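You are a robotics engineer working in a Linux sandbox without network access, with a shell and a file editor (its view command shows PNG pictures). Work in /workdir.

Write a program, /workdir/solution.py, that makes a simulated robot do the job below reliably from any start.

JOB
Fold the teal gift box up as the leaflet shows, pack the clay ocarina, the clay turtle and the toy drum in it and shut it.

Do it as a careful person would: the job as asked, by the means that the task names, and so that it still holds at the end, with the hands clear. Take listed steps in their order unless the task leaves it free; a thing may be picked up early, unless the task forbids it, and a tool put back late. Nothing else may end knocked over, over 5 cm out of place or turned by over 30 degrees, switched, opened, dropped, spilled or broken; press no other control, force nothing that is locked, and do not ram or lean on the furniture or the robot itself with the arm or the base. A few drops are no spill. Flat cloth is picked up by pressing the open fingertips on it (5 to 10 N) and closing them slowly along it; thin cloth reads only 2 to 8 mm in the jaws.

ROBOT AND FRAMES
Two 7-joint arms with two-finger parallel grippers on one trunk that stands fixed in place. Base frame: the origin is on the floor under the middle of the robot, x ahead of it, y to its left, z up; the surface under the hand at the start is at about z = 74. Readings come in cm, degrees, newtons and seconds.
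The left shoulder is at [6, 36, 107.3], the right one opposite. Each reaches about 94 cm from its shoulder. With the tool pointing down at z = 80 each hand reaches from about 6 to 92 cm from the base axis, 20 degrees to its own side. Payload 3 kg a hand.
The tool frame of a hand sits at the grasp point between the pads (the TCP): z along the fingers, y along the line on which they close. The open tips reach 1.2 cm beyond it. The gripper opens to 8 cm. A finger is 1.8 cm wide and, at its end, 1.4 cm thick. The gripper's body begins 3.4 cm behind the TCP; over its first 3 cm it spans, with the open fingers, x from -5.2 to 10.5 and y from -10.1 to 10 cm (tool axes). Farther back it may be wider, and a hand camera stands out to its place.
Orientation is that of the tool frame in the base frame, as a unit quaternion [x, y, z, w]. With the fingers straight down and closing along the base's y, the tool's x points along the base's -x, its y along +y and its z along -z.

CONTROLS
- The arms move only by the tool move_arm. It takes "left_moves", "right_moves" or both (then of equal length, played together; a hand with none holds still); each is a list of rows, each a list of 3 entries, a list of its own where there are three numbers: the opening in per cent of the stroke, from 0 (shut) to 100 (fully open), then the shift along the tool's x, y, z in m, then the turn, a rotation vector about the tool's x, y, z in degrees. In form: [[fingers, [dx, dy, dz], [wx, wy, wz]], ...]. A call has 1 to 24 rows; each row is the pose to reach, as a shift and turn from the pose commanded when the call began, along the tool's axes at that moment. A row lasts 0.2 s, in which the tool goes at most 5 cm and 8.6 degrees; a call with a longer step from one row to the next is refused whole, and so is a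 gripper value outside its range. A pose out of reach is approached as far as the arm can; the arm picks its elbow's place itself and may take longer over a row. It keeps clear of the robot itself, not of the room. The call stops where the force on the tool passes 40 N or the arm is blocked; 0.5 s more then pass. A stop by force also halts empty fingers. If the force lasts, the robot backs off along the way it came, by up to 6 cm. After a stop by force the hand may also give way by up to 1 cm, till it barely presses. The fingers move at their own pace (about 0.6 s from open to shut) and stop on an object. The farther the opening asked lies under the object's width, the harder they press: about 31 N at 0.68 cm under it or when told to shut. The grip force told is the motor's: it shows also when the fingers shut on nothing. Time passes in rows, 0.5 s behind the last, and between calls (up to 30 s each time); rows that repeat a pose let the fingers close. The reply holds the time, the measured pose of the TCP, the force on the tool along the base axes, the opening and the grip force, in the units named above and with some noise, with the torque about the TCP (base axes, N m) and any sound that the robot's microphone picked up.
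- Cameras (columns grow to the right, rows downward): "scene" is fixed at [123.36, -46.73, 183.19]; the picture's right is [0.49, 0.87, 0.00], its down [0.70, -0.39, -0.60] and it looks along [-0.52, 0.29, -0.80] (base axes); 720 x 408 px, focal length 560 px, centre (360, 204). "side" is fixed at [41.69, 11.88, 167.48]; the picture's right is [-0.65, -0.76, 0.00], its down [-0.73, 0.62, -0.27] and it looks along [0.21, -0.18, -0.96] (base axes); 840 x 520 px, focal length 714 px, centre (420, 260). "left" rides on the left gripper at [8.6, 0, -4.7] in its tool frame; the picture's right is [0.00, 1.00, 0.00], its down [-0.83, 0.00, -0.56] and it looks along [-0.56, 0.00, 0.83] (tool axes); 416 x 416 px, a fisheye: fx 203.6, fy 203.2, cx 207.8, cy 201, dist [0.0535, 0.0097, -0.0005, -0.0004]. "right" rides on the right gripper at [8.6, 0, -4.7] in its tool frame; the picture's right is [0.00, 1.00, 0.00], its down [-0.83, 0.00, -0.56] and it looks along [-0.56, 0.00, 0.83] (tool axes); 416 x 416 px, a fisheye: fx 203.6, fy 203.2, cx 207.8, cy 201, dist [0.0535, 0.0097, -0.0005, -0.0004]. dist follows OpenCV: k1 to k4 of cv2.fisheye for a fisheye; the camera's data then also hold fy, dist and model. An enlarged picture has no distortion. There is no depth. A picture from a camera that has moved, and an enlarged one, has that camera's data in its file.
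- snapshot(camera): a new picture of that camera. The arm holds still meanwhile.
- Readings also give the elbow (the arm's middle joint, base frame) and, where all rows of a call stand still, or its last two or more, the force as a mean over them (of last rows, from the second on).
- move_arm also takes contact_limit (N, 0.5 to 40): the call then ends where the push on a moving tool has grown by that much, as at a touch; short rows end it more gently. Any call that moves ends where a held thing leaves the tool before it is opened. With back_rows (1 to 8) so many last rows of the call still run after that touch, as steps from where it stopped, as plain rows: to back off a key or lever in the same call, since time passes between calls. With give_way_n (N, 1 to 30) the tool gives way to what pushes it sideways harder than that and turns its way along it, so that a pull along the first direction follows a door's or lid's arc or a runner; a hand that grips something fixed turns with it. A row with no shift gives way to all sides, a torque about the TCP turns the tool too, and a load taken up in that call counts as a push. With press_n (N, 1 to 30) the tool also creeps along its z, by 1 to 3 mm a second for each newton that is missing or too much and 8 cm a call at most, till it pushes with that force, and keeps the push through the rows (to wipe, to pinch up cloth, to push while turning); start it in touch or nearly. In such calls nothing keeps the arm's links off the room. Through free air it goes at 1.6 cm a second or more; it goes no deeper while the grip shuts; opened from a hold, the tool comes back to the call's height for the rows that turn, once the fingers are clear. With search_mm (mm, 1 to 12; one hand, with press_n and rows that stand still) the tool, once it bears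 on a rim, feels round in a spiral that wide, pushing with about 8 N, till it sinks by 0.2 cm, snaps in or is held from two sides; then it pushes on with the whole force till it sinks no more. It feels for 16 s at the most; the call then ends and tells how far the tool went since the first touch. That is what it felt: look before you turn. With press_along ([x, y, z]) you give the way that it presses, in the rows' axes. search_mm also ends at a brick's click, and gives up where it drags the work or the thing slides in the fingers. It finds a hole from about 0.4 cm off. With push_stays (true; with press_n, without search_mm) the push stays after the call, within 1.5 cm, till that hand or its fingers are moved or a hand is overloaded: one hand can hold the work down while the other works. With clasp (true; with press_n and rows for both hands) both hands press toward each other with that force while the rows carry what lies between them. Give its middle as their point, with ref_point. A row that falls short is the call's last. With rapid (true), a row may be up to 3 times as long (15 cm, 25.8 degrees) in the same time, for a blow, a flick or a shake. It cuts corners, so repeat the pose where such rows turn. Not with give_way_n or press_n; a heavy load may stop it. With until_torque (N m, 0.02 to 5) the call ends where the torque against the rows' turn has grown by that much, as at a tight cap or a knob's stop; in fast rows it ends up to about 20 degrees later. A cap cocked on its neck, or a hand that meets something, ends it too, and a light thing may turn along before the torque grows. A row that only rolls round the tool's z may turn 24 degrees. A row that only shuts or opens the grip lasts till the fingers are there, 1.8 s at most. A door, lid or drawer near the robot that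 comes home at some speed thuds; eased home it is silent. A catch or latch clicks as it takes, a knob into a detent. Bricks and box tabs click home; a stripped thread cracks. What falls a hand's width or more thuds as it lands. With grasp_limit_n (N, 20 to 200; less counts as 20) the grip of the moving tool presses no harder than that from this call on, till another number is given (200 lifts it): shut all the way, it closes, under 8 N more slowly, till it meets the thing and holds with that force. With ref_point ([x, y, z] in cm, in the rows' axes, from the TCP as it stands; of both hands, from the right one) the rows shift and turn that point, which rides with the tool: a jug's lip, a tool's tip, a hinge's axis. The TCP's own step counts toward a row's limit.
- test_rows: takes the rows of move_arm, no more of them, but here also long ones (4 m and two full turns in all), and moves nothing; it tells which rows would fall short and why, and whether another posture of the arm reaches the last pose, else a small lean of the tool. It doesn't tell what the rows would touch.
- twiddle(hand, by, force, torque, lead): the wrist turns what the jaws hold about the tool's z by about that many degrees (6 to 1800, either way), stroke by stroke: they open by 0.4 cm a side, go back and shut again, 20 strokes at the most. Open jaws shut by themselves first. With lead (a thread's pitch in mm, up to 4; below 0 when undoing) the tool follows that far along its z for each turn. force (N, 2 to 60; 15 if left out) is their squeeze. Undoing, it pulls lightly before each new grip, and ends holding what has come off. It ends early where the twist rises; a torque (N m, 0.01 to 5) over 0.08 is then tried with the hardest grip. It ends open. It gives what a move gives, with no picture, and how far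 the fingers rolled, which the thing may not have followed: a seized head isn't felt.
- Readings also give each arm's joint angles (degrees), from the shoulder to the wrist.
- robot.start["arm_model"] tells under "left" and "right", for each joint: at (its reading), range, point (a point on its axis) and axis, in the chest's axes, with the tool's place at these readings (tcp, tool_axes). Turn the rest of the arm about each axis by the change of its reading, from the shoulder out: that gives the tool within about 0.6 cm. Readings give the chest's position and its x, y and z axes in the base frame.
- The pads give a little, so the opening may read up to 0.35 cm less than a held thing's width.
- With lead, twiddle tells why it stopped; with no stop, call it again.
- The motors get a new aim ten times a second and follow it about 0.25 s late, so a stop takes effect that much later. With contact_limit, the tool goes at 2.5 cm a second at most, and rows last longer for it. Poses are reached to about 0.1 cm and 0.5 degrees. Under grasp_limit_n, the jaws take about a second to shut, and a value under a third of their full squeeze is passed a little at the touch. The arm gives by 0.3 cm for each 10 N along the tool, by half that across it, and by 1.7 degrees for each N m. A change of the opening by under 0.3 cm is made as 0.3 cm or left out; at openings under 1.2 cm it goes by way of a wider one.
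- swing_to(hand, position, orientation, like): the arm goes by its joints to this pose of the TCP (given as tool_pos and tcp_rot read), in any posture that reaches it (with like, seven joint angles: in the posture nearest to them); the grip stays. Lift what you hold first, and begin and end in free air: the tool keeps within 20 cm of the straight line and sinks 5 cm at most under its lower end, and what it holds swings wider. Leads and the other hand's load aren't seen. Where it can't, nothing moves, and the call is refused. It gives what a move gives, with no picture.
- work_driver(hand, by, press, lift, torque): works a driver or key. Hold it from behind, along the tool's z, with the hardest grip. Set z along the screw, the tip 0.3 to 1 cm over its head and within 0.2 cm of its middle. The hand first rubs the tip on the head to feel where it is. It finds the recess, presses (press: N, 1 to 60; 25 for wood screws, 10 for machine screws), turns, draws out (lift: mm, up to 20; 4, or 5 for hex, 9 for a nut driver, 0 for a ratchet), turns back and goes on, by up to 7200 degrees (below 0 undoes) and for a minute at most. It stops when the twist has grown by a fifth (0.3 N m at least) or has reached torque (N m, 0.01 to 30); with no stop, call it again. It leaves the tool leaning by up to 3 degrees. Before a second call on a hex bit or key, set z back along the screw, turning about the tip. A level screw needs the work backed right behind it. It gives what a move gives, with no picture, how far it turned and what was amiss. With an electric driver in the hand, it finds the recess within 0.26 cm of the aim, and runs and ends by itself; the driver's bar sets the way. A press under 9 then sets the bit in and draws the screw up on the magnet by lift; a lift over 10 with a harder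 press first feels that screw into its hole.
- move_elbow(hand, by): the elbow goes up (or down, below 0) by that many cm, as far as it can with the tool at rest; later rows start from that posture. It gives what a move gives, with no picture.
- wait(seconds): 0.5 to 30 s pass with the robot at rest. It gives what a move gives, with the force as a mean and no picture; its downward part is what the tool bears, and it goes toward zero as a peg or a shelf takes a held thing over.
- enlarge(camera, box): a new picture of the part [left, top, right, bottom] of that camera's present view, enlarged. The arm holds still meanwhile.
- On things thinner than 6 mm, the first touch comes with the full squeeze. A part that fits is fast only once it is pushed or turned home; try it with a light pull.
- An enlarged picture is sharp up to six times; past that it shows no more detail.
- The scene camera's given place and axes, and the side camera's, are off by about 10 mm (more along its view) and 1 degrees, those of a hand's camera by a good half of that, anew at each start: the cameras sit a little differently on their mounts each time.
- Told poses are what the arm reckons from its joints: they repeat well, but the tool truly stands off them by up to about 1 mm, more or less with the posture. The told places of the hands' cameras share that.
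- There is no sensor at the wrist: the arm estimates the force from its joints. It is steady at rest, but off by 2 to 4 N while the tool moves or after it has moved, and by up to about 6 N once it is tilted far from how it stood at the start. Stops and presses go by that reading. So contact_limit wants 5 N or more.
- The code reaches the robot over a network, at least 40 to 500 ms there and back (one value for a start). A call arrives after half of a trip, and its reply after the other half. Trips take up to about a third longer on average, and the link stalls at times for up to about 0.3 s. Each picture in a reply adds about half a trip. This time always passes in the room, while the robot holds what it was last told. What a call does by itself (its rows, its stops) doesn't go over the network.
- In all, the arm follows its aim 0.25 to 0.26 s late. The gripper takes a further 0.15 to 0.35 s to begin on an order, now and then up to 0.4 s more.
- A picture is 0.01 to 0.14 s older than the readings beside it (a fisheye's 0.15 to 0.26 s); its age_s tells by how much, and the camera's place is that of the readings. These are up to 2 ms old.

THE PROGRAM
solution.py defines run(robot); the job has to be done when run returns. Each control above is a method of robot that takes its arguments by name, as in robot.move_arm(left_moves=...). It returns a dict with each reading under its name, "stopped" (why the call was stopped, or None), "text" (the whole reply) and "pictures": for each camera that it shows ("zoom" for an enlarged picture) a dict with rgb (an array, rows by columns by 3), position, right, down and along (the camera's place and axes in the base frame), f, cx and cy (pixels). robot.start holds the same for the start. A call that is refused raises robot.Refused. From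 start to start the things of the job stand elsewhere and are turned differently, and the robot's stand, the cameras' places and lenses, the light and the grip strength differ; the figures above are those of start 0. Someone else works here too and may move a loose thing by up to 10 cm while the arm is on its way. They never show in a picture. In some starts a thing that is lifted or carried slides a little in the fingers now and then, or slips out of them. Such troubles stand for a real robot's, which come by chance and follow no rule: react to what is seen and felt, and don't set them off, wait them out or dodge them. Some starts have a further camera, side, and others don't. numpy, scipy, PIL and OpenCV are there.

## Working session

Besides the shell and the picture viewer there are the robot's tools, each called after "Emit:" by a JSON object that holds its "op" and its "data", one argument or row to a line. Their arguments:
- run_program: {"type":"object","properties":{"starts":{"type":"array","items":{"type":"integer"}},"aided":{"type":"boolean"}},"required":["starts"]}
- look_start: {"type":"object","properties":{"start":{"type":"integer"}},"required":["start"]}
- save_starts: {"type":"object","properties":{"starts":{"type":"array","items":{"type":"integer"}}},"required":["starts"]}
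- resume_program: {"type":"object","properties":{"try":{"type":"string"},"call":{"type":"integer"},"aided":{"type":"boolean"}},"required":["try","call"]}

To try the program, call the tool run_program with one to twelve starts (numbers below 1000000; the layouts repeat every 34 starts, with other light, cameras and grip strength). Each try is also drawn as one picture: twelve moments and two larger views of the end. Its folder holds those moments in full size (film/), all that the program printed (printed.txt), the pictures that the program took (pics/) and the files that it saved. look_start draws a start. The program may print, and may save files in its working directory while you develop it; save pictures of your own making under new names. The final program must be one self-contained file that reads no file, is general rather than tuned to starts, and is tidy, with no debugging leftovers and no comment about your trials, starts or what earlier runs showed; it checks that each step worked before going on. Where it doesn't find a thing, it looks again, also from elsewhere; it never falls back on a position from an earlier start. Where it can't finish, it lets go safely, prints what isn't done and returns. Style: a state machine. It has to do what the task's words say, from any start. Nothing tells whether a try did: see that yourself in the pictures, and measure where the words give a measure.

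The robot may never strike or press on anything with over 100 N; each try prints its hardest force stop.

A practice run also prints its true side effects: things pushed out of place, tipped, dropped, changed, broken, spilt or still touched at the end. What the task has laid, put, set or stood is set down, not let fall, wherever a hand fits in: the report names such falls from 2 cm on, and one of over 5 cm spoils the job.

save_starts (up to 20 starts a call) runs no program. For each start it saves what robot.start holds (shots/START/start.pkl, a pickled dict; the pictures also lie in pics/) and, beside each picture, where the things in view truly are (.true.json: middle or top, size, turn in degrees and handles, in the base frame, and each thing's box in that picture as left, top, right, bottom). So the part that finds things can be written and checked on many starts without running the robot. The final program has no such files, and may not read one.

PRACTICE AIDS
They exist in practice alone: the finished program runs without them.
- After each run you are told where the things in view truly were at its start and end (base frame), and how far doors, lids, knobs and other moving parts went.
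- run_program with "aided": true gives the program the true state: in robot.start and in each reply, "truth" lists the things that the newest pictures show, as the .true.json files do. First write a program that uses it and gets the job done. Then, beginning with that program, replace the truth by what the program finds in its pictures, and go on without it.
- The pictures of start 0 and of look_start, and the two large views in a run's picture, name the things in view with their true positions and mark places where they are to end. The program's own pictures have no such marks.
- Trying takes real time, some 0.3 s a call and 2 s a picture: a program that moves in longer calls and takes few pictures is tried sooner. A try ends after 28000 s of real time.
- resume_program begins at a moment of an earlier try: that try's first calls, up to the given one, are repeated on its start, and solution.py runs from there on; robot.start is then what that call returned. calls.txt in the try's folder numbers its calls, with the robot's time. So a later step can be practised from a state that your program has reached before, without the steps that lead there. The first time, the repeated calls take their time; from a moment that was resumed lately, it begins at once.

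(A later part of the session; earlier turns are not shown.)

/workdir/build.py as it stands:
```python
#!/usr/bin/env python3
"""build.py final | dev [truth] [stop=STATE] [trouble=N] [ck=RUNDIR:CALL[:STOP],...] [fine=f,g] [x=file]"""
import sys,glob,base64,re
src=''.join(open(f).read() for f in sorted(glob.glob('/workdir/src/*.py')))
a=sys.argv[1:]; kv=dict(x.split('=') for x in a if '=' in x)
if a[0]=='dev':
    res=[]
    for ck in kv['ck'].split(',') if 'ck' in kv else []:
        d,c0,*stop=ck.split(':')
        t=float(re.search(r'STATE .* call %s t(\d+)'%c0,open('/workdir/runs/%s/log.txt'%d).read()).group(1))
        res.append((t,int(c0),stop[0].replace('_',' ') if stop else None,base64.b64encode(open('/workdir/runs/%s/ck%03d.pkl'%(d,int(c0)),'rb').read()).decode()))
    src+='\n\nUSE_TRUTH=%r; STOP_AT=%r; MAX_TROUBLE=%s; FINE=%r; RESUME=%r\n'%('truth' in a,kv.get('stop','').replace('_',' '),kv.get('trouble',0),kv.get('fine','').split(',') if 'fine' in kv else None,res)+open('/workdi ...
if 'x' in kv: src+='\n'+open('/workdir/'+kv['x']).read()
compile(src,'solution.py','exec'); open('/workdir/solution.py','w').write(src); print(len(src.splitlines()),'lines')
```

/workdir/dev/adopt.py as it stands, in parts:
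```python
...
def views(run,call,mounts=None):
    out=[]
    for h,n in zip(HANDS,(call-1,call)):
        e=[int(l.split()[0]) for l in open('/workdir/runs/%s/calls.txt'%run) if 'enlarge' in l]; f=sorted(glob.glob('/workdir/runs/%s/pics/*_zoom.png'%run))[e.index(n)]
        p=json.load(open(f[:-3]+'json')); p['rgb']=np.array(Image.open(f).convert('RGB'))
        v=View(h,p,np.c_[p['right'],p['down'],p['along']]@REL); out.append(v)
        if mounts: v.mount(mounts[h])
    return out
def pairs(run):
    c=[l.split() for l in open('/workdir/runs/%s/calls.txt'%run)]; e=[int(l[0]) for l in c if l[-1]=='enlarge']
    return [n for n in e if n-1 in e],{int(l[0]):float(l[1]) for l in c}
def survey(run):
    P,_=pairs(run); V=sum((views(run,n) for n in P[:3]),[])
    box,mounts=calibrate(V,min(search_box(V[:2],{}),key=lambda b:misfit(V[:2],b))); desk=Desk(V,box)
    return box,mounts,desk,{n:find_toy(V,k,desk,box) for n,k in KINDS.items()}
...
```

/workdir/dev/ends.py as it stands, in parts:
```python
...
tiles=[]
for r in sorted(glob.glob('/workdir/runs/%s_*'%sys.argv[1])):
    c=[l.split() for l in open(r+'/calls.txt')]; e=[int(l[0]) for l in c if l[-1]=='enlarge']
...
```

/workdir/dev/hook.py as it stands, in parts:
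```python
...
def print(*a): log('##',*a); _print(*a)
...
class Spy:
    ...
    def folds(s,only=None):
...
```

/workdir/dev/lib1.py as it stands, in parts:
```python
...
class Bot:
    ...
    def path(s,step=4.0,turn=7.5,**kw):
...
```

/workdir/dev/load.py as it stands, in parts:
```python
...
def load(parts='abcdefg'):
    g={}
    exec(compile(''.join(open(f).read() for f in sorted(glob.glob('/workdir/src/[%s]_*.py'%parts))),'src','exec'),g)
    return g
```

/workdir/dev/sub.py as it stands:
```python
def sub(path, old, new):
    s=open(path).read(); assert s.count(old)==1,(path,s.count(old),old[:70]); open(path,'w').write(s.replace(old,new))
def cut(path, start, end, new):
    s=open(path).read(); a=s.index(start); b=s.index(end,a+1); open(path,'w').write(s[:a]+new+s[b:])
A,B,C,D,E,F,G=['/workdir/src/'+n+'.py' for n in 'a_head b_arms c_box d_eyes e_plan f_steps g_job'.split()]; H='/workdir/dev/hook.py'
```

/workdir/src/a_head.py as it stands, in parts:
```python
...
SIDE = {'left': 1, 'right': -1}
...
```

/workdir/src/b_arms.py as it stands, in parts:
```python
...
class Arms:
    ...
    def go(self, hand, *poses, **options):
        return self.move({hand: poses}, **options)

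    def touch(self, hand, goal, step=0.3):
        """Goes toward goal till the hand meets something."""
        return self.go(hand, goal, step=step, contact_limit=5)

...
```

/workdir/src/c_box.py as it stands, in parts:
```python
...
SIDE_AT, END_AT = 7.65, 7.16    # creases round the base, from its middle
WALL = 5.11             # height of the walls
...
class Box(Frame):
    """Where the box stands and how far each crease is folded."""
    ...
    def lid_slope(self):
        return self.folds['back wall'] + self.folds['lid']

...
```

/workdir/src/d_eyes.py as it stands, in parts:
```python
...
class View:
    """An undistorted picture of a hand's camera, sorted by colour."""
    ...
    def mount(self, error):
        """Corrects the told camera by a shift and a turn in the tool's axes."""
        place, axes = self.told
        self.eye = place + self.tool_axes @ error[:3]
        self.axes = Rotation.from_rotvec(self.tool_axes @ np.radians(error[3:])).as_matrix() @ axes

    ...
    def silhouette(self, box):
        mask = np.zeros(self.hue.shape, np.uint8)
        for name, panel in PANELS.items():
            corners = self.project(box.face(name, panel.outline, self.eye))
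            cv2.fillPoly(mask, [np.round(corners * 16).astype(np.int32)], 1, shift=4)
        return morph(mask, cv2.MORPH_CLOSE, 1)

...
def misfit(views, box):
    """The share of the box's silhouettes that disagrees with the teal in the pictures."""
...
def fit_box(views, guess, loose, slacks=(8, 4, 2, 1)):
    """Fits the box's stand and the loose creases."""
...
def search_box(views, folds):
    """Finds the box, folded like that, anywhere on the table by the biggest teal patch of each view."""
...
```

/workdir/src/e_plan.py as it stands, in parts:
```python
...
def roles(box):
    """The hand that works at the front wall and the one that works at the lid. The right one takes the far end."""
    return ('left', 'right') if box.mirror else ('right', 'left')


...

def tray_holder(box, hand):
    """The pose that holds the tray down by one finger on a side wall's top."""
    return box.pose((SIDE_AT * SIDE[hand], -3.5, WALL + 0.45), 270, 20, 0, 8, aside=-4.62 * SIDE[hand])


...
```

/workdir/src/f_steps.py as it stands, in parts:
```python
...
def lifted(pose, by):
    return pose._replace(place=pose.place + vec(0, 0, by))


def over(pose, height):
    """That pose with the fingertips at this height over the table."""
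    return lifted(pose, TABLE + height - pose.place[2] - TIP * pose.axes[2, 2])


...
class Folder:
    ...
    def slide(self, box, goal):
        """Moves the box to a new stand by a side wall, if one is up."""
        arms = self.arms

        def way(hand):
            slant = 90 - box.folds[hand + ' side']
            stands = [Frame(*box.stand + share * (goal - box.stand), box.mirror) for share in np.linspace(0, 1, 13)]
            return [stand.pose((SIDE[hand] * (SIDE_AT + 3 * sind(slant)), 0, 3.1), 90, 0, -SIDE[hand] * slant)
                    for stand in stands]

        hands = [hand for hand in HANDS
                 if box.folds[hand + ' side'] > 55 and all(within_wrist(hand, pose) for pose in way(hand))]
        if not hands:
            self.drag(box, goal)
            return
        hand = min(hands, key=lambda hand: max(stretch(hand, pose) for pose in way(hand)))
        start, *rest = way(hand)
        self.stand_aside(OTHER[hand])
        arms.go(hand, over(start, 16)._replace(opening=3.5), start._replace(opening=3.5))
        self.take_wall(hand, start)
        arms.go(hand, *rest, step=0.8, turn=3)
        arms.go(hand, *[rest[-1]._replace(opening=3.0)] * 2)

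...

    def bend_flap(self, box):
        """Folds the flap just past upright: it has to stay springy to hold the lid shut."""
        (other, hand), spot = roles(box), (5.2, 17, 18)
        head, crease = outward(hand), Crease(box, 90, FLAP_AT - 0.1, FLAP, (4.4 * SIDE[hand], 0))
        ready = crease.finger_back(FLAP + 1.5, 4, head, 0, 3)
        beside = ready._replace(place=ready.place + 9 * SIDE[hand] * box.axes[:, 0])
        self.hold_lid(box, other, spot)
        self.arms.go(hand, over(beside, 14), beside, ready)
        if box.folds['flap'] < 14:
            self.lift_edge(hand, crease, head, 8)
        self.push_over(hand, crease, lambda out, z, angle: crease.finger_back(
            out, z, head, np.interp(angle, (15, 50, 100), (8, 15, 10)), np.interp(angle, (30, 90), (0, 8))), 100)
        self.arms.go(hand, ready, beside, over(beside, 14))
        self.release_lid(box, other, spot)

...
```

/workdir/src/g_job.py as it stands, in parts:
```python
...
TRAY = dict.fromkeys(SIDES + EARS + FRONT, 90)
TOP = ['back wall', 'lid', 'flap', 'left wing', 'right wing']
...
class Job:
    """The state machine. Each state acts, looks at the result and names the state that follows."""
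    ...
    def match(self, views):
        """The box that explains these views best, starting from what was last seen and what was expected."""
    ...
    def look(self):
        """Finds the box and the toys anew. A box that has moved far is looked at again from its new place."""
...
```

Emit:
{"op": "resume_program", "data": {
  "try": "103_start152",
  "call": 219,
  "aided": true
}}

```text
start 152: the program ran to its end; ended at 894 s after 204 calls; force stops 0; side effects: none; picture: runs/110_start152/film.png
truly, at the start (base frame, cm): teal gift box middle [50.6, -23.1, 74.1], turned 113.0 degrees; clay ocarina middle [37.1, -7.8, 75.1], turned -92.0 degrees; teal gift box inside top [50.4, -23.1, 74.3], turned 113.0 degrees; clay turtle middle [64.5, 0.2, 75.1], turned -125.0 degrees; toy drum middle [72.4, -2.3, 75.1], turned -1.0 degrees; leaflet middle [50.8, 18.4, 87.3], turned -6.0 degrees; teal gift box left back ear middle [45.6, -36.2, 74.1], turned to 0.0 degrees (shut 90.0, open 0.0); teal gift box back wall middle [41.6, -26.9, 74.1], turned to -0.0 degrees (shut 90.0, open 0.0); teal gift box left lid wing middle [36.4, -39.0, 74.1], turned to 0.0 degrees (shut 90.0, open 0.0); teal gift box left side middle [54.6, -32.5, 74.1], turned to -0.0 degrees (shut 90.0, open 0.0); teal gift box lid middle [33.1, -30.4, 74.1], turned to -0.0 degrees (shut 90.0, open 0.0); teal gift box right back ear middle [37.7, -17.4, 74.1], turned to 0.0 degrees (shut 90.0, open 0.0); teal gift box lid flap middle [25.1, -33.8, 74.1], turned to 0.0 degrees (shut 90.0, open 0.0); teal gift box right lid wing middle [29.3, -22.2, 74.1], turned to 0.0 degrees (shut 90.0, open 0.0); teal gift box left front ear middle [63.5, -28.6, 74.1], turned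 to -0.0 degrees (shut 90.0, open 0.0); teal gift box right front ear middle [55.6, -9.9, 74.1], turned to -0.0 degrees (shut 90.0, open 0.0)
truly, at the end (base frame, cm): teal gift box middle [57.2, -7.2, 74.1], turned 89.0 degrees; clay ocarina middle [54.2, -9.3, 75.4], turned -3.0 degrees; teal gift box inside top [57.1, -7.2, 74.3], turned 89.0 degrees; clay turtle middle [57.4, -4.7, 75.4], turned -99.0 degrees; toy drum middle [60.6, -9.8, 75.4], turned 76.0 degrees; leaflet middle [50.8, 18.4, 87.3], turned -6.0 degrees; teal gift box right lid wing middle [56.9, 0.0, 77.1], turned to 92.5 degrees (shut 90.0, open 0.0); teal gift box left lid wing middle [56.6, -14.3, 77.1], turned to 91.4 degrees (shut 90.0, open 0.0); teal gift box right side middle [57.4, 0.5, 76.7], turned to 90.1 degrees (shut 90.0, open 0.0); teal gift box left side middle [57.1, -14.8, 76.7], turned to 90.0 degrees (shut 90.0, open 0.0); teal gift box lid middle [56.5, -7.2, 79.0], turned to 94.5 degrees (shut 90.0, open 0.0); teal gift box right back ear middle [50.5, -2.2, 76.7], turned to 89.5 degrees (shut 90.0, open 0.0); teal gift box wall top middle [64.1, -7.3, 79.3], turned to 84.6 degrees (shut 90.0, open 0.0); teal gift box left back ear middle [50.3, -11.8, 76.7], turned to 89.5 degrees (shut 90.0, open 0.0); teal gift box back wall middle [50.0, -7.0, 76.7], turned to 87.7 degrees (shut 90.0, open 0.0); teal gift box inner wall middle [63.7, -7.3, 76.8], turned to 94.5 degrees (shut 90.0, open 0.0)
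truly, parts that move: teal gift box left back ear turns from 90 (shut) to 0 (open) degrees: 0 at the start, 0 to 123.7 on the way, 89.5 at the end; teal gift box back wall turns from 90 (shut) to 0 (open) degrees: -0 at the start, -0 to 90.5 on the way, 87.7 at the end; teal gift box left lid wing turns from 90 (shut) to 0 (open) degrees: 0 at the start, 0 to 171.7 on the way, 91.4 at the end; teal gift box left side turns from 90 (shut) to 0 (open) degrees: -0 at the start, -0 to 90.5 on the way, 90 at the end; teal gift box lid turns from 90 (shut) to 0 (open) degrees: -0 at the start, -0.7 to 94.5 on the way, 94.5 at the end; teal gift box right back ear turns from 90 (shut) to 0 (open) degrees: 0 at the start, 0 to 127.5 on the way, 89.5 at the end; teal gift box lid flap turns from 90 (shut) to 0 (open) degrees: 0 at the start, 0 to 112.1 on the way, 85.3 at the end; teal gift box right lid wing turns from 90 (shut) to 0 (open) degrees: 0 at the start, -0.9 to 171.2 on the way, 92.5 at the end
The box is folded, packed and shut.
```

```bash
cd /workdir; grep -E "STATE|Trouble|LOOK|leant|MOVED leaflet|slide" runs/110*/log.txt | cut -c1-130 | head -40; cat runs/102_start143/printed.txt | cut -c1-160; for s in 102_start143 103_start157; do grep -E "enlarge" runs/$s/calls.txt | awk '{print $1}' | tr '\n' ' '; echo; done
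```

```text
LOOK 222 (79.7 -25.0 76.6) mis 0.044 cpu 0.1 err -0.06 0.24 -0.4 bw=32/34 l=2/-0 f=31/33 lw=2/0 rw=1/0
STATE back wall call 222 t477
  224 t486 slide/send  R(-7.63 0.00 3.03|1 -0 -0|3.5) fw=90
  226 t494 slide/send  R(-3.14 16.50 3.06|1 -1 1|0.3) box 4.2 18.5 t0 
  227 t495 slide/send  R(-3.14 16.50 3.06|1 -1 1|3.0) box 4.2 18.5 t0 
LOOK 231 (62.8 -16.4 90.2) mis 0.037 cpu 0.1 err -0.24 0.12 0.2 bw=32/34 l=2/-0 f=34/33 lw=2/0 rw=1/0
STATE back wall call 231 t500
LOOK 246 (62.9 -16.4 90.3) mis 0.040 cpu 0.3 err -0.19 0.11 0.3 bw=27/28 l=2/0 f=48/46 lw=2/0 rw=1/0
STATE back wall call 246 t537
STATE wings call 246 t537
LOOK 279 (63.5 -16.9 90.0) mis 0.043 cpu 0.3 err -0.18 0.06 0.0 bw=29/29 l=-0/-0 f=48/46 lw=88/83 rw=1/1
STATE wings call 279 t603
LOOK 301 (62.6 -16.6 90.9) mis 0.162 cpu 1.9 err -0.42 0.09 0.9 bw=9/29 l=-15/-0 f=67/46 lw=98/93 rw=-3/1
STATE wings call 301 t648
LOOK 334 (63.2 -16.6 90.4) mis 0.171 cpu 1.8 err -0.32 0.72 0.4 bw=5/29 l=-7/-0 f=55/46 lw=101/93 rw=94/92
STATE wings call 334 t714
STATE pack call 334 t714
LOOK 353 (63.5 -16.7 90.3) mis 0.055 cpu 0.2 err -0.16 0.05 0.3 bw=31/31 l=-1/-0 f=48/46 lw=99/93 rw=94/92
STATE pack call 353 t749
LOOK 371 (63.6 -16.7 90.4) mis 0.054 cpu 0.2 err -0.23 0.08 0.4 bw=31/31 l=-0/-0 f=48/46 lw=99/93 rw=94/92
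STATE pack call 371 t777
LOOK 387 (63.6 -16.8 90.3) mis 0.059 cpu 0.1 err -0.24 0.15 0.3 bw=31/31 l=-0/-0 f=47/46 lw=99/93 rw=94/92
STATE pack call 387 t810
STATE shut call 387 t810
  389 t818 slide/send  R(-7.67 0.03 3.12|0 -1 -1|3.5) 
  391 t825 slide/send  R(1.64 7.19 3.12|-2 -3 0|0.3) box 9.3 7.3 t0 MOVED ocarina -7.3 9.3 MOVED turtle -7.2 9.3 MOVED drum -7.2 9
  392 t827 slide/send  R(1.64 7.16 3.12|0 -4 1|3.0) box 9.3 7.2 t0 
LOOK 396 (56.5 -7.3 89.8) mis 0.050 cpu 0.1 err -0.19 0.08 -0.2 bw=31/31 l=-0/-0 f=48/46 lw=98/93 rw=94/92
STATE shut call 396 t831
LOOK 423 (57.3 -6.9 88.3) mis 0.064 cpu 1.7 err -0.27 0.05 -0.7 bw=87/88 l=93/94 f=90/85 lw=98/92 rw=94/91
STATE shut call 423 t894
The box is folded, packed and shut.
4 5 7 8 10 11 19 20 42 43 68 69 87 88 106 107 127 128 141 142 163 164 176 177 186 187 217 218 238 239 269 270 301 302 307 319 320 325 336 337 342 354 355 364 365 377 390 391 
4 5 7 8 10 11 19 20 42 43 69 70 88 89 107 108 128 129 143 144 163 164 174 175 202 203 223 224 244 245 277 278 308 309 314 327 328 333 345 346 351 363 364 372 373 385 399 400 
```

```bash
cd /workdir/dev; cat v1.py | tail -8; cat > v18.py <<'E'
from v1 import *
from types import SimpleNamespace as NS
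ims=[]
for a in sys.argv[1:]:
    d=pickle.load(open('/workdir/runs/'+a,'rb')); V=[]
    for r in d['views']:
        v=View(r['hand'],r['picture'],r['axes']); v.mount(r['mount']); V.append(v)
    J=Job.__new__(Job); J.box=Box(*d['stand'],d['folds']); J.expected=d['expected']; J.loose=d['loose']
    b=J.match(V); tb=d['truth']['teal gift box']; t=Box(*tb['centre'][:2],tb['yaw'],{**b.folds,**d['true_folds']})
    print(a,'fit %.3f'%misfit(V,b),[round(misfit([v],b),3) for v in V],'true %.3f'%misfit(V,t),[round(misfit([v],t),3) for v in V],{k:round(b.folds[k]) for k in J.loose})
    row=[]
    for v in V:
        im=v.rgb[...,::-1].clip(0,255).astype(np.uint8).copy(); m=im.copy(); m[v.teal]=(0,255,255); m[v.unknown]//=2
        cv2.drawContours(im,cv2.findContours(v.silhouette(b).astype(np.uint8),cv2.RETR_LIST,cv2.CHAIN_APPROX_NONE)[0],-1,(0,0,255),1); row+=[im,m]
    ims.append(np.hstack(row))
cv2.imwrite('/tmp/l.png',np.vstack(ims))
E
python3 v18.py 110_start152/look279.pkl 110_start152/look301.pkl 110_start152/look334.pkl
```

```text
    d=pickle.load(open(f'/workdir/runs/036_start{s}/data.pkl','rb')); t=time.process_time()
    V=views_of(d); t1=time.process_time()
    c=search_box(V[:2],{}); m=[misfit(V[:2],b) for b in c]; b=c[np.argmin(m)]; t2=time.process_time()
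    b2,mt=calibrate(V,b); T=d['truth']['teal gift box']; tr=vec(*T['centre'][:2],T['yaw'])
    e=lambda b:(b.stand-tr+180)%360-180
    g=np.concatenate([v.gaps(b2,v.skyline(b2)) for v in V])
    print(s,np.array(m),e(b),e(b2),'mis %.3f gap %.2f %.2f'%(misfit(V,b2),np.median(g),np.median(abs(g))),mt['left'],mt['right'],'t %.1f %.1f %.1f'%(t1-t,t2-t1,time.process_time()-t2))
  cv2.imwrite('/workdir/v/a.png',np.hstack([draw(V[1],b2),draw(V[2],b2)]))
110_start152/look279.pkl fit 0.043 [np.float64(0.041), np.float64(0.045)] true 0.046 [np.float64(0.033), np.float64(0.058)] {'back wall': 29, 'lid': 0, 'flap': 48, 'left wing': 88, 'right wing': 1}
110_start152/look301.pkl fit 0.162 [np.float64(0.176), np.float64(0.148)] true 0.394 [np.float64(0.428), np.float64(0.363)] {'back wall': 9, 'lid': -15, 'flap': 67, 'left wing': 98, 'right wing': -3}
110_start152/look334.pkl fit 0.171 [np.float64(0.182), np.float64(0.16)] true 0.421 [np.float64(0.436), np.float64(0.406)] {'back wall': 5, 'lid': -7, 'flap': 55, 'left wing': 101, 'right wing': 94}
```

View /tmp/l.png

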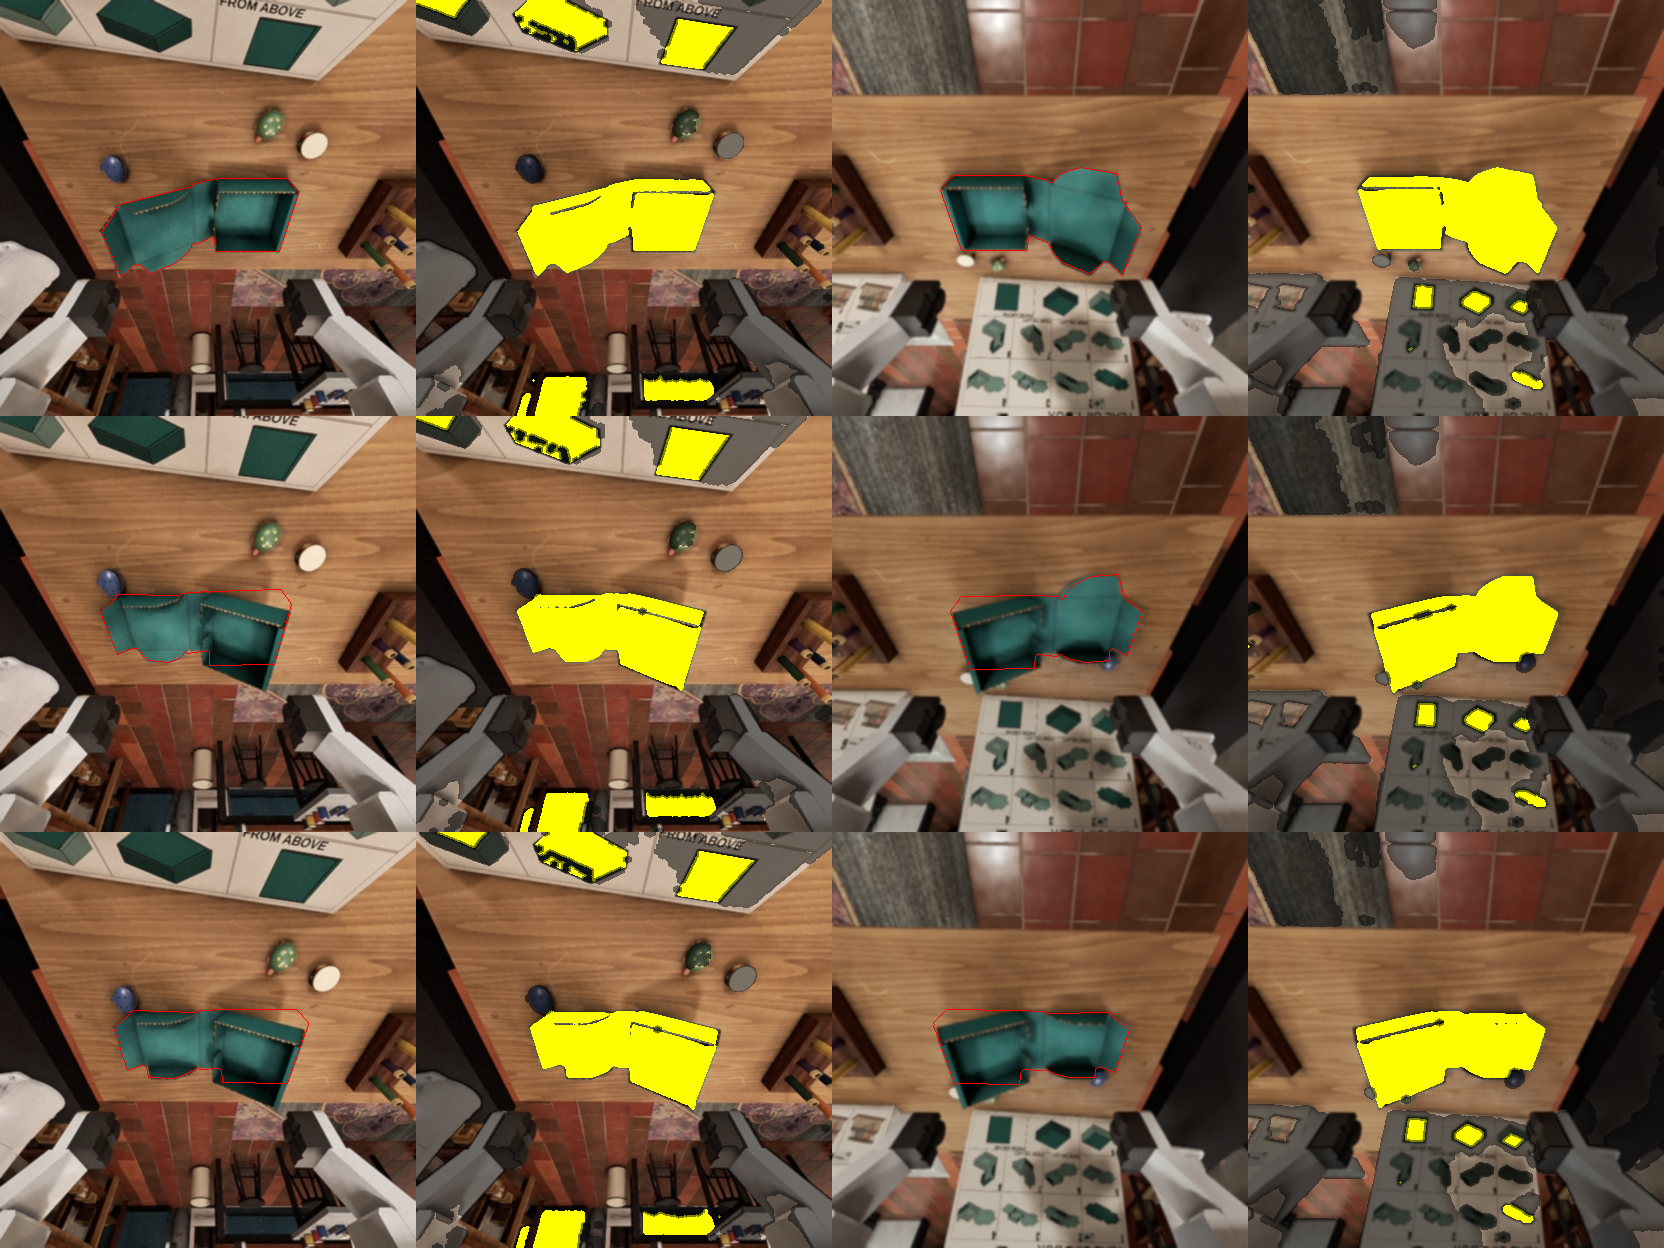

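```bash
cd /workdir; sed -n '/STATE pack call 334/,/LOOK 353/p' runs/110*/log.txt | grep -v -E "views_from|swing|resync" | sed 's/ q \[.*//' | cut -c1-140; grep -E "LOOK.* mis 0\.(1|2|09).* lw=" runs/0[6-9]*/log.txt runs/10*/log.txt | cut -c1-170; cd dev; cat > v19.py <<'E'
from adopt import *
from multiprocessing import Pool
def one(run):
    try:
        P,T=pairs(run); box,mounts,desk,toys=survey(run); o=[]; b=None
        folds={**TRAY,'back wall':25,'flap':48,'left wing':93,'right wing':93}
        e=[int(l.split()[0]) for l in open('/workdir/runs/%s/calls.txt'%run) if 'enlarge' in l]
        first=[n for n in e if n not in P and n+1 not in P][0]
        for n in [p for p in P if p<first][-3:]:
            V=views(run,n,mounts)
            b=min((fit_box(V,x,TOP) for x in search_box(V,folds)),key=lambda b:misfit(V,b))
            o.append('%d: %.3f bw%.0f l%.0f w%.0f/%.0f'%(n,misfit(V,b),*[b.folds[k] for k in ('back wall','lid','left wing','right wing')]))
        return run+' '+' | '.join(o)
    except Exception as x: return run+' '+repr(x)
runs=sorted(os.path.basename(r) for a in sys.argv[1:] for r in glob.glob('/workdir/runs/%s_*'%a))
with Pool(4) as p:
    for l in p.imap(one,runs): print(l)
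E
OMP_NUM_THREADS=1 timeout 550 python3 v19.py 085 102 103
```

```text
STATE pack call 334 t714
  335 t718 stand_aside/send  R(-19.31 15.44 34.94|-0 -1 -0|8.0) box -0.3 0.7 t29 
  336 t720 pick_up/send  L(9.78 25.66 12.48|-2 0 2|7.2) box -0.3 0.7 t29 
  338 t723 pick_up/send  L(9.91 25.64 9.42|-0 -1 1|7.2) box -0.3 0.7 t29 
  340 t725 pick_up/send  L(9.73 25.80 3.25|-1 2 2|7.2) box -0.3 0.7 t29 
  341 t727 touch/send  L(9.71 25.74 0.39|-0 -1 2|7.2) box -0.3 0.7 t29 
  342 t730 grip/send  L(9.71 25.74 0.39|-0 -1 2|4.4) box -0.3 0.7 t29 
  343 t733 lay_in/send  L(-2.47 2.61 7.55|2 2 1|4.4) box -0.3 0.7 t29 MOVED ocarina 23.5 -12.0 
  344 t735 lay_in/send  L(-2.49 2.64 2.25|-0 -1 4|4.4) box -0.3 -0.3 t0 
  345 t738 touch/send*  L(-2.51 2.56 0.70|0 -0 1|4.4) box -0.3 -0.3 t0 
  346 t740 lay_in/send  L(-2.45 2.64 0.64|-1 1 2|5.3) box -0.3 -0.3 t0 
  347 t741 lay_in/send  L(-2.40 2.61 6.66|0 -2 0|5.3) box -0.3 -0.3 t0 
  348 t742 rise/send  L(-0.05 2.63 15.96|-0 -0 2|5.3) R(-19.33 15.47 34.97|-1 -3 1|8.0) box -0.3 -0.3 t0 
LOOK 353 (63.5 -16.7 90.3) mis 0.055 cpu 0.2 err -0.16 0.05 0.3 bw=31/31 l=-1/-0 f=48/46 lw=99/93 rw=94/92
runs/060_start45/log.txt:LOOK 418 (62.2 3.0 91.7) mis 0.151 cpu 2.1 err -0.25 0.19 -0.3 bw=51/60 l=35/37 f=113/55 lw=98/88 rw=103/89
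runs/060_start45/log.txt:LOOK 421 (62.2 2.9 91.7) mis 0.157 cpu 1.8 err -0.23 0.18 -0.3 bw=49/60 l=37/37 f=51/55 lw=96/88 rw=102/89
runs/060_start45/log.txt:LOOK 424 (62.2 2.9 91.4) mis 0.214 cpu 1.9 err -0.16 0.25 -0.6 bw=47/60 l=40/37 f=51/55 lw=130/88 rw=146/89
runs/060_start45/log.txt:LOOK 427 (62.2 2.9 91.4) mis 0.149 cpu 2.1 err -0.23 0.18 -0.6 bw=50/60 l=37/37 f=51/55 lw=98/88 rw=101/89
085_start102 227: 0.130 bw21 l8 w96/94 | 258: 0.083 bw22 l4 w91/95 | 286: 0.041 bw22 l4 w94/96
085_start107 229: 0.143 bw24 l3 w95/96 | 260: 0.092 bw24 l3 w96/98 | 290: 0.055 bw27 l-0 w100/96
085_start112 260: 0.130 bw24 l3 w96/95 | 292: 0.088 bw25 l2 w96/97 | 323: 0.041 bw26 l1 w97/96
085_start117 238: 0.127 bw23 l4 w94/93 | 267: 0.080 bw24 l3 w92/94 | 298: 0.038 bw25 l1 w94/96
085_start119 236: 0.126 bw23 l4 w94/96 | 269: 0.087 bw25 l3 w94/98 | 299: 0.040 bw25 l2 w95/95
085_start121 216: 0.132 bw22 l4 w95/94 | 247: 0.090 bw24 l2 w95/96 | 277: 0.045 bw25 l0 w95/95
085_start122 255: 0.128 bw26 l3 w96/97 | 286: 0.081 bw25 l3 w95/98 | 317: 0.043 bw29 l0 w97/96
085_start124 224: 0.130 bw23 l4 w94/95 | 254: 0.086 bw23 l3 w94/95 | 287: 0.041 bw25 l2 w97/96
085_start128 247: 0.130 bw24 l4 w93/94 | 277: 0.082 bw25 l3 w96/94 | 308: 0.039 bw26 l0 w99/94
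085_start133 232: 0.132 bw23 l4 w96/92 | 263: 0.092 bw24 l2 w98/96 | 295: 0.048 bw26 l-0 w101/97
085_start134 247: 0.138 bw23 l4 w93/92 | 277: 0.092 bw24 l2 w99/95 | 308: 0.053 bw27 l-0 w102/95
085_start135 251: 0.127 bw24 l3 w96/93 | 281: 0.081 bw23 l3 w95/96 | 312: 0.038 bw26 l-0 w98/95
102_start137 237: 0.127 bw25 l4 w97/94 | 269: 0.087 bw26 l1 w93/97 | 301: 0.038 bw26 l-0 w95/94
102_start138 231: 0.127 bw24 l4 w95/95 | 264: 0.084 bw23 l4 w91/95 | 295: 0.036 bw25 l2 w94/92
102_start139 236: 0.125 bw24 l3 w94/95 | 271: 0.079 bw25 l2 w92/97 | 303: 0.037 bw25 l1 w94/91
102_start140 219: 0.126 bw24 l4 w95/95 | 251: 0.085 bw25 l2 w92/97 | 282: 0.039 bw26 l1 w95/94
102_start142 227: 0.128 bw25 l4 w94/96 | 261: 0.086 bw26 l1 w91/99 | 290: 0.043 bw26 l0 w93/98
102_start143 239: 0.125 bw25 l2 w93/95 | 270: 0.081 bw25 l2 w94/95 | 302: 0.037 bw25 l1 w95/93
102_start144 231: 0.124 bw25 l3 w95/96 | 265: 0.078 bw25 l2 w97/97 | 297: 0.035 bw25 l1 w99/93
102_start145 235: 0.136 bw24 l3 w94/96 | 268: 0.099 bw24 l2 w95/98 | 301: 0.048 bw27 l-1 w98/95
102_start147 228: 0.129 bw25 l2 w97/96 | 259: 0.079 bw25 l1 w93/97 | 291: 0.038 bw26 l-0 w96/93
102_start148 263: 0.129 bw23 l5 w96/95 | 295: 0.080 bw24 l2 w94/97 | 327: 0.036 bw24 l2 w95/92
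102_start149 257: 0.083 bw25 l2 w92/96 | 288: 0.078 bw22 l2 w91/90 | 322: 0.035 bw23 l2 w94/93
102_start150 238: 0.128 bw25 l3 w98/95 | 271: 0.090 bw25 l2 w95/98 | 303: 0.040 bw26 l1 w97/96
103_start152 IndexError('list index out of range')
103_start154 236: 0.130 bw25 l3 w95/96 | 270: 0.083 bw25 l2 w94/97 | 301: 0.037 bw26 l1 w96/93
103_start156 231: 0.130 bw26 l3 w97/95 | 265: 0.080 bw25 l3 w97/96 | 297: 0.038 bw25 l2 w99/96
103_start157 245: 0.127 bw25 l3 w94/95 | 278: 0.083 bw24 l3 w94/96 | 309: 0.035 bw25 l1 w97/94
103_start158 221: 0.132 bw25 l4 w94/96 | 255: 0.090 bw26 l2 w96/97 | 287: 0.042 bw27 l1 w98/95
103_start159 265: 0.132 bw25 l3 w96/93 | 300: 0.089 bw25 l1 w92/95 | 336: 0.047 bw25 l0 w95/93
103_start160 279: 0.131 bw25 l3 w95/96 | 309: 0.085 bw26 l1 w92/98 | 339: 0.047 bw28 l-0 w94/96
103_start161 211: 0.131 bw26 l4 w97/93 | 241: 0.080 bw22 l2 w91/94 | 274: 0.039 bw24 l0 w93/97
103_start163 230: 0.128 bw25 l2 w94/94 | 260: 0.084 bw25 l1 w89/97 | 291: 0.044 bw28 l-1 w93/94
103_start164 236: 0.130 bw25 l3 w96/93 | 269: 0.083 bw26 l1 w94/96 | 300: 0.039 bw27 l-1 w96/95
103_start165 234: 0.128 bw25 l4 w96/95 | 267: 0.080 bw25 l2 w95/96 | 301: 0.041 bw25 l2 w96/95
103_start166 240: 0.125 bw25 l3 w97/95 | 274: 0.081 bw26 l2 w94/97 | 307: 0.035 bw27 l-0 w96/94
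```

```bash
cd /workdir; PYTHONPATH=dev python3 - <<'E'
from sub import *
sub(E,'def tray_holder(box, hand):','def tray_holder(box, hand, y=-3.5):')
sub(E,'(SIDE_AT * SIDE[hand], -3.5, WALL + 0.45)','(SIDE_AT * SIDE[hand], y, WALL + 0.45)')
sub(F,'''    def bend_flap(self, box):''','''    def level_tray(self, box):
        """Brings the tray down when the box has tipped back onto its lid."""
        hand = roles(box)[0]
        pose = tray_holder(box, hand, 1)
        self.arms.go(hand, over(pose, 16))
        self.arms.touch(hand, lifted(pose, 0.8), step=0.5)

    def bend_flap(self, box):''')
sub(G,'''        if not hands:
            return 'pack'
''','''        if not hands:
            if self.box.lid_slope() < 12:
                self.expected = {'back wall': 27, 'lid': 0}
                self.folder.level_tray(self.box)
                self.look()
            return 'pack'
''')
E
cd dev; python3 adopt.py 103_start157 245 wings left_wing=0 right_wing=0; python3 - <<'E'
import pickle
f='/workdir/runs/110_start152/ck334.pkl'; c=pickle.load(open(f,'rb')); c['state']='wings'; pickle.dump(c,open(f,'wb'))
E
cd ..; ./build.py dev trouble=2 ck=110_start152:334:pack,103_start157:245:pack; grep "STATE wings call 245" runs/103_start157/log.txt
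```

```text
[61.13 -2.49 89.15] 0.030 {'back wall': 26, 'lid': 1, 'flap': 47, 'left wing': 1, 'right wing': 0} {'clay ocarina': array([ 14.87, -16.12]), 'clay turtle': array([17.3 , -4.95]), 'toy drum': array([14.16, 15.28])}
1831 lines
STATE wings call 245 t521
```

Emit:
{"op": "resume_program", "data": {
  "try": "110_start152",
  "call": 334,
  "aided": true
}}

```text
start 152: the program ran to its end; ended at 730 s after 7 calls; force stops 0; side effects: none; picture: runs/111_start152/film.png
truly, at the start (base frame, cm): teal gift box middle [50.6, -23.1, 74.1], turned 113.0 degrees; clay ocarina middle [37.1, -7.8, 75.1], turned -92.0 degrees; teal gift box inside top [50.4, -23.1, 74.3], turned 113.0 degrees; clay turtle middle [64.5, 0.2, 75.1], turned -125.0 degrees; toy drum middle [72.4, -2.3, 75.1], turned -1.0 degrees; leaflet middle [50.8, 18.4, 87.3], turned -6.0 degrees; teal gift box left back ear middle [45.6, -36.2, 74.1], turned to 0.0 degrees (shut 90.0, open 0.0); teal gift box back wall middle [41.6, -26.9, 74.1], turned to -0.0 degrees (shut 90.0, open 0.0); teal gift box left lid wing middle [36.4, -39.0, 74.1], turned to 0.0 degrees (shut 90.0, open 0.0); teal gift box left side middle [54.6, -32.5, 74.1], turned to -0.0 degrees (shut 90.0, open 0.0); teal gift box lid middle [33.1, -30.4, 74.1], turned to -0.0 degrees (shut 90.0, open 0.0); teal gift box right back ear middle [37.7, -17.4, 74.1], turned to 0.0 degrees (shut 90.0, open 0.0); teal gift box lid flap middle [25.1, -33.8, 74.1], turned to 0.0 degrees (shut 90.0, open 0.0); teal gift box right lid wing middle [29.3, -22.2, 74.1], turned to 0.0 degrees (shut 90.0, open 0.0); teal gift box left front ear middle [63.5, -28.6, 74.1], turned to -0.0 degrees (shut 90.0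, open 0.0); teal gift box right front ear middle [55.6, -9.9, 74.1], turned to -0.0 degrees (shut 90.0, open 0.0)
truly, at the end (base frame, cm): teal gift box middle [63.4, -16.9, 74.1], turned 90.0 degrees; clay ocarina middle [37.1, -7.0, 75.1], turned -94.0 degrees; teal gift box inside top [63.2, -16.9, 74.3], turned 90.0 degrees; clay turtle middle [64.5, 0.2, 75.1], turned -125.0 degrees; toy drum middle [72.4, -2.3, 75.1], turned -1.0 degrees; teal gift box left lid wing middle [47.0, -24.1, 82.1], turned to 92.5 degrees (shut 90.0, open 0.0); teal gift box right lid wing middle [46.9, -9.9, 82.1], turned to 93.1 degrees (shut 90.0, open 0.0); teal gift box lid flap middle [40.1, -17.0, 85.7], turned to 46.2 degrees (shut 90.0, open 0.0); teal gift box left back ear middle [56.4, -21.8, 76.7], turned to 85.0 degrees (shut 90.0, open 0.0); teal gift box lid middle [46.2, -17.0, 80.2], turned to 0.1 degrees (shut 90.0, open 0.0); teal gift box right back ear middle [56.3, -12.2, 76.7], turned to 85.4 degrees (shut 90.0, open 0.0); leaflet middle [50.8, 18.4, 87.3], turned -6.0 degrees; teal gift box left side middle [63.4, -24.6, 76.7], turned to 89.9 degrees (shut 90.0, open 0.0); teal gift box right side middle [63.4, -9.3, 76.7], turned to 90.1 degrees (shut 90.0, open 0.0); teal gift box back wall middle [54.1, -17.0, 75.5], turned to 31.2 degrees (shut 90.0, open 0.0); teal gift box wall top middle [70.3, -16.9, 79.3], turned to 84.6 degrees (shut 90.0, open 0.0)
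truly, parts that move: teal gift box left back ear turns from 90 (shut) to 0 (open) degrees: 0 at the start, 0 to 89.6 on the way, 85 at the end; teal gift box back wall turns from 90 (shut) to 0 (open) degrees: -0 at the start, -0 to 89.5 on the way, 31.2 at the end; teal gift box left lid wing turns from 90 (shut) to 0 (open) degrees: 0 at the start, 0 to 171.6 on the way, 92.5 at the end; teal gift box left side turns from 90 (shut) to 0 (open) degrees: -0 at the start, -0 to 90 on the way, 89.9 at the end; teal gift box lid turns from 90 (shut) to 0 (open) degrees: -0 at the start, -0.8 to 5.2 on the way, 0.1 at the end; teal gift box right back ear turns from 90 (shut) to 0 (open) degrees: 0 at the start, 0 to 89.6 on the way, 85.4 at the end; teal gift box lid flap turns from 90 (shut) to 0 (open) degrees: 0 at the start, 0 to 93 on the way, 46.2 at the end; teal gift box right lid wing turns from 90 (shut) to 0 (open) degrees: 0 at the start, -0.9 to 170.9 on the way, 93.1 at the end
The box is folded, packed and shut.
```

Emit:
{"op": "resume_program", "data": {
  "try": "103_start157",
  "call": 245,
  "aided": true
}}

```text
start 157: the program ran to its end; ended at 656 s after 64 calls; force stops 1, the hardest at 40 N; side effects: none; picture: runs/112_start157/film.png
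truly, at the start (base frame, cm): teal gift box middle [59.7, -3.4, 74.1], turned 96.0 degrees; clay ocarina middle [77.4, 12.1, 75.1], turned -88.0 degrees; teal gift box inside top [59.6, -3.5, 74.3], turned 96.0 degrees; clay turtle middle [66.6, 15.2, 75.1], turned 84.0 degrees; toy drum middle [46.2, 11.9, 75.1], turned -163.0 degrees; teal gift box left side middle [60.8, -13.6, 74.1], turned to -0.0 degrees (shut 90.0, open 0.0); leaflet middle [68.9, 33.4, 87.3], turned -4.0 degrees; teal gift box left back ear middle [51.1, -14.6, 74.1], turned to 0.0 degrees (shut 90.0, open 0.0); teal gift box left front ear middle [70.5, -12.6, 74.1], turned to -0.0 degrees (shut 90.0, open 0.0); teal gift box back wall middle [50.1, -4.4, 74.1], turned to -0.0 degrees (shut 90.0, open 0.0); teal gift box front wall middle [69.4, -2.4, 74.1], turned to -0.0 degrees (shut 90.0, open 0.0); teal gift box wall top middle [72.3, -2.1, 74.1], turned to -0.0 degrees (shut 90.0, open 0.0); teal gift box left lid wing middle [41.5, -14.5, 74.1], turned to 0.0 degrees (shut 90.0, open 0.0); teal gift box inner wall middle [75.1, -1.9, 74.1], turned to -0.0 degrees (shut 90.0, open 0.0); teal gift box right side middle [58.7, 6.7, 74.1], turned to -0.0 degrees (shut 90.0, open 0.0); teal gift box lid middle [40.9, -5.4, 74.1], turned to -0.0 degrees (shut 90.0, open 0.0)
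truly, at the end (base frame, cm): teal gift box middle [61.2, -2.3, 74.1], turned 89.0 degrees; clay ocarina middle [77.4, 12.1, 75.1], turned -88.0 degrees; teal gift box inside top [61.0, -2.3, 74.3], turned 89.0 degrees; clay turtle middle [66.6, 15.2, 75.1], turned 84.0 degrees; toy drum middle [46.2, 11.9, 75.1], turned -163.0 degrees; teal gift box right lid wing middle [44.1, 5.1, 81.1], turned to 91.5 degrees (shut 90.0, open 0.0); teal gift box left lid wing middle [43.9, -9.2, 81.1], turned to 91.5 degrees (shut 90.0, open 0.0); teal gift box right back ear middle [54.1, 2.6, 76.7], turned to 83.7 degrees (shut 90.0, open 0.0); teal gift box left back ear middle [53.9, -7.1, 76.7], turned to 82.5 degrees (shut 90.0, open 0.0); teal gift box lid flap middle [36.8, -2.0, 84.1], turned to 46.3 degrees (shut 90.0, open 0.0); teal gift box right side middle [61.3, 5.3, 76.7], turned to 89.5 degrees (shut 90.0, open 0.0); teal gift box left side middle [61.1, -10.0, 76.7], turned to 89.1 degrees (shut 90.0, open 0.0); teal gift box lid middle [43.4, -2.1, 79.3], turned to -0.3 degrees (shut 90.0, open 0.0); teal gift box back wall middle [51.7, -2.2, 75.3], turned to 25.9 degrees (shut 90.0, open 0.0); teal gift box wall top middle [68.0, -2.4, 79.3], turned to 88.2 degrees (shut 90.0, open 0.0); teal gift box right front ear middle [68.1, 2.3, 76.7], turned to 89.6 degrees (shut 90.0, open 0.0)
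truly, parts that move: teal gift box left side turns from 90 (shut) to 0 (open) degrees: -0 at the start, -0 to 150.9 on the way, 89.1 at the end; teal gift box left back ear turns from 90 (shut) to 0 (open) degrees: 0 at the start, -41.8 to 159.3 on the way, 82.5 at the end; teal gift box left front ear turns from 90 (shut) to 0 (open) degrees: -0 at the start, -41.9 to 162.1 on the way, 89.6 at the end; teal gift box back wall turns from 90 (shut) to 0 (open) degrees: -0 at the start, -0.8 to 87.1 on the way, 25.9 at the end; teal gift box front wall turns from 90 (shut) to 0 (open) degrees: -0 at the start, -0 to 90.5 on the way, 89.4 at the end; teal gift box wall top turns from 90 (shut) to 0 (open) degrees: -0 at the start, -0 to 96.7 on the way, 88.2 at the end; teal gift box left lid wing turns from 90 (shut) to 0 (open) degrees: 0 at the start, 0 to 170.8 on the way, 91.5 at the end; teal gift box inner wall turns from 90 (shut) to 0 (open) degrees: -0 at the start, -3.6 to 109.4 on the way, 91 at the end
The box is folded, packed and shut.
```

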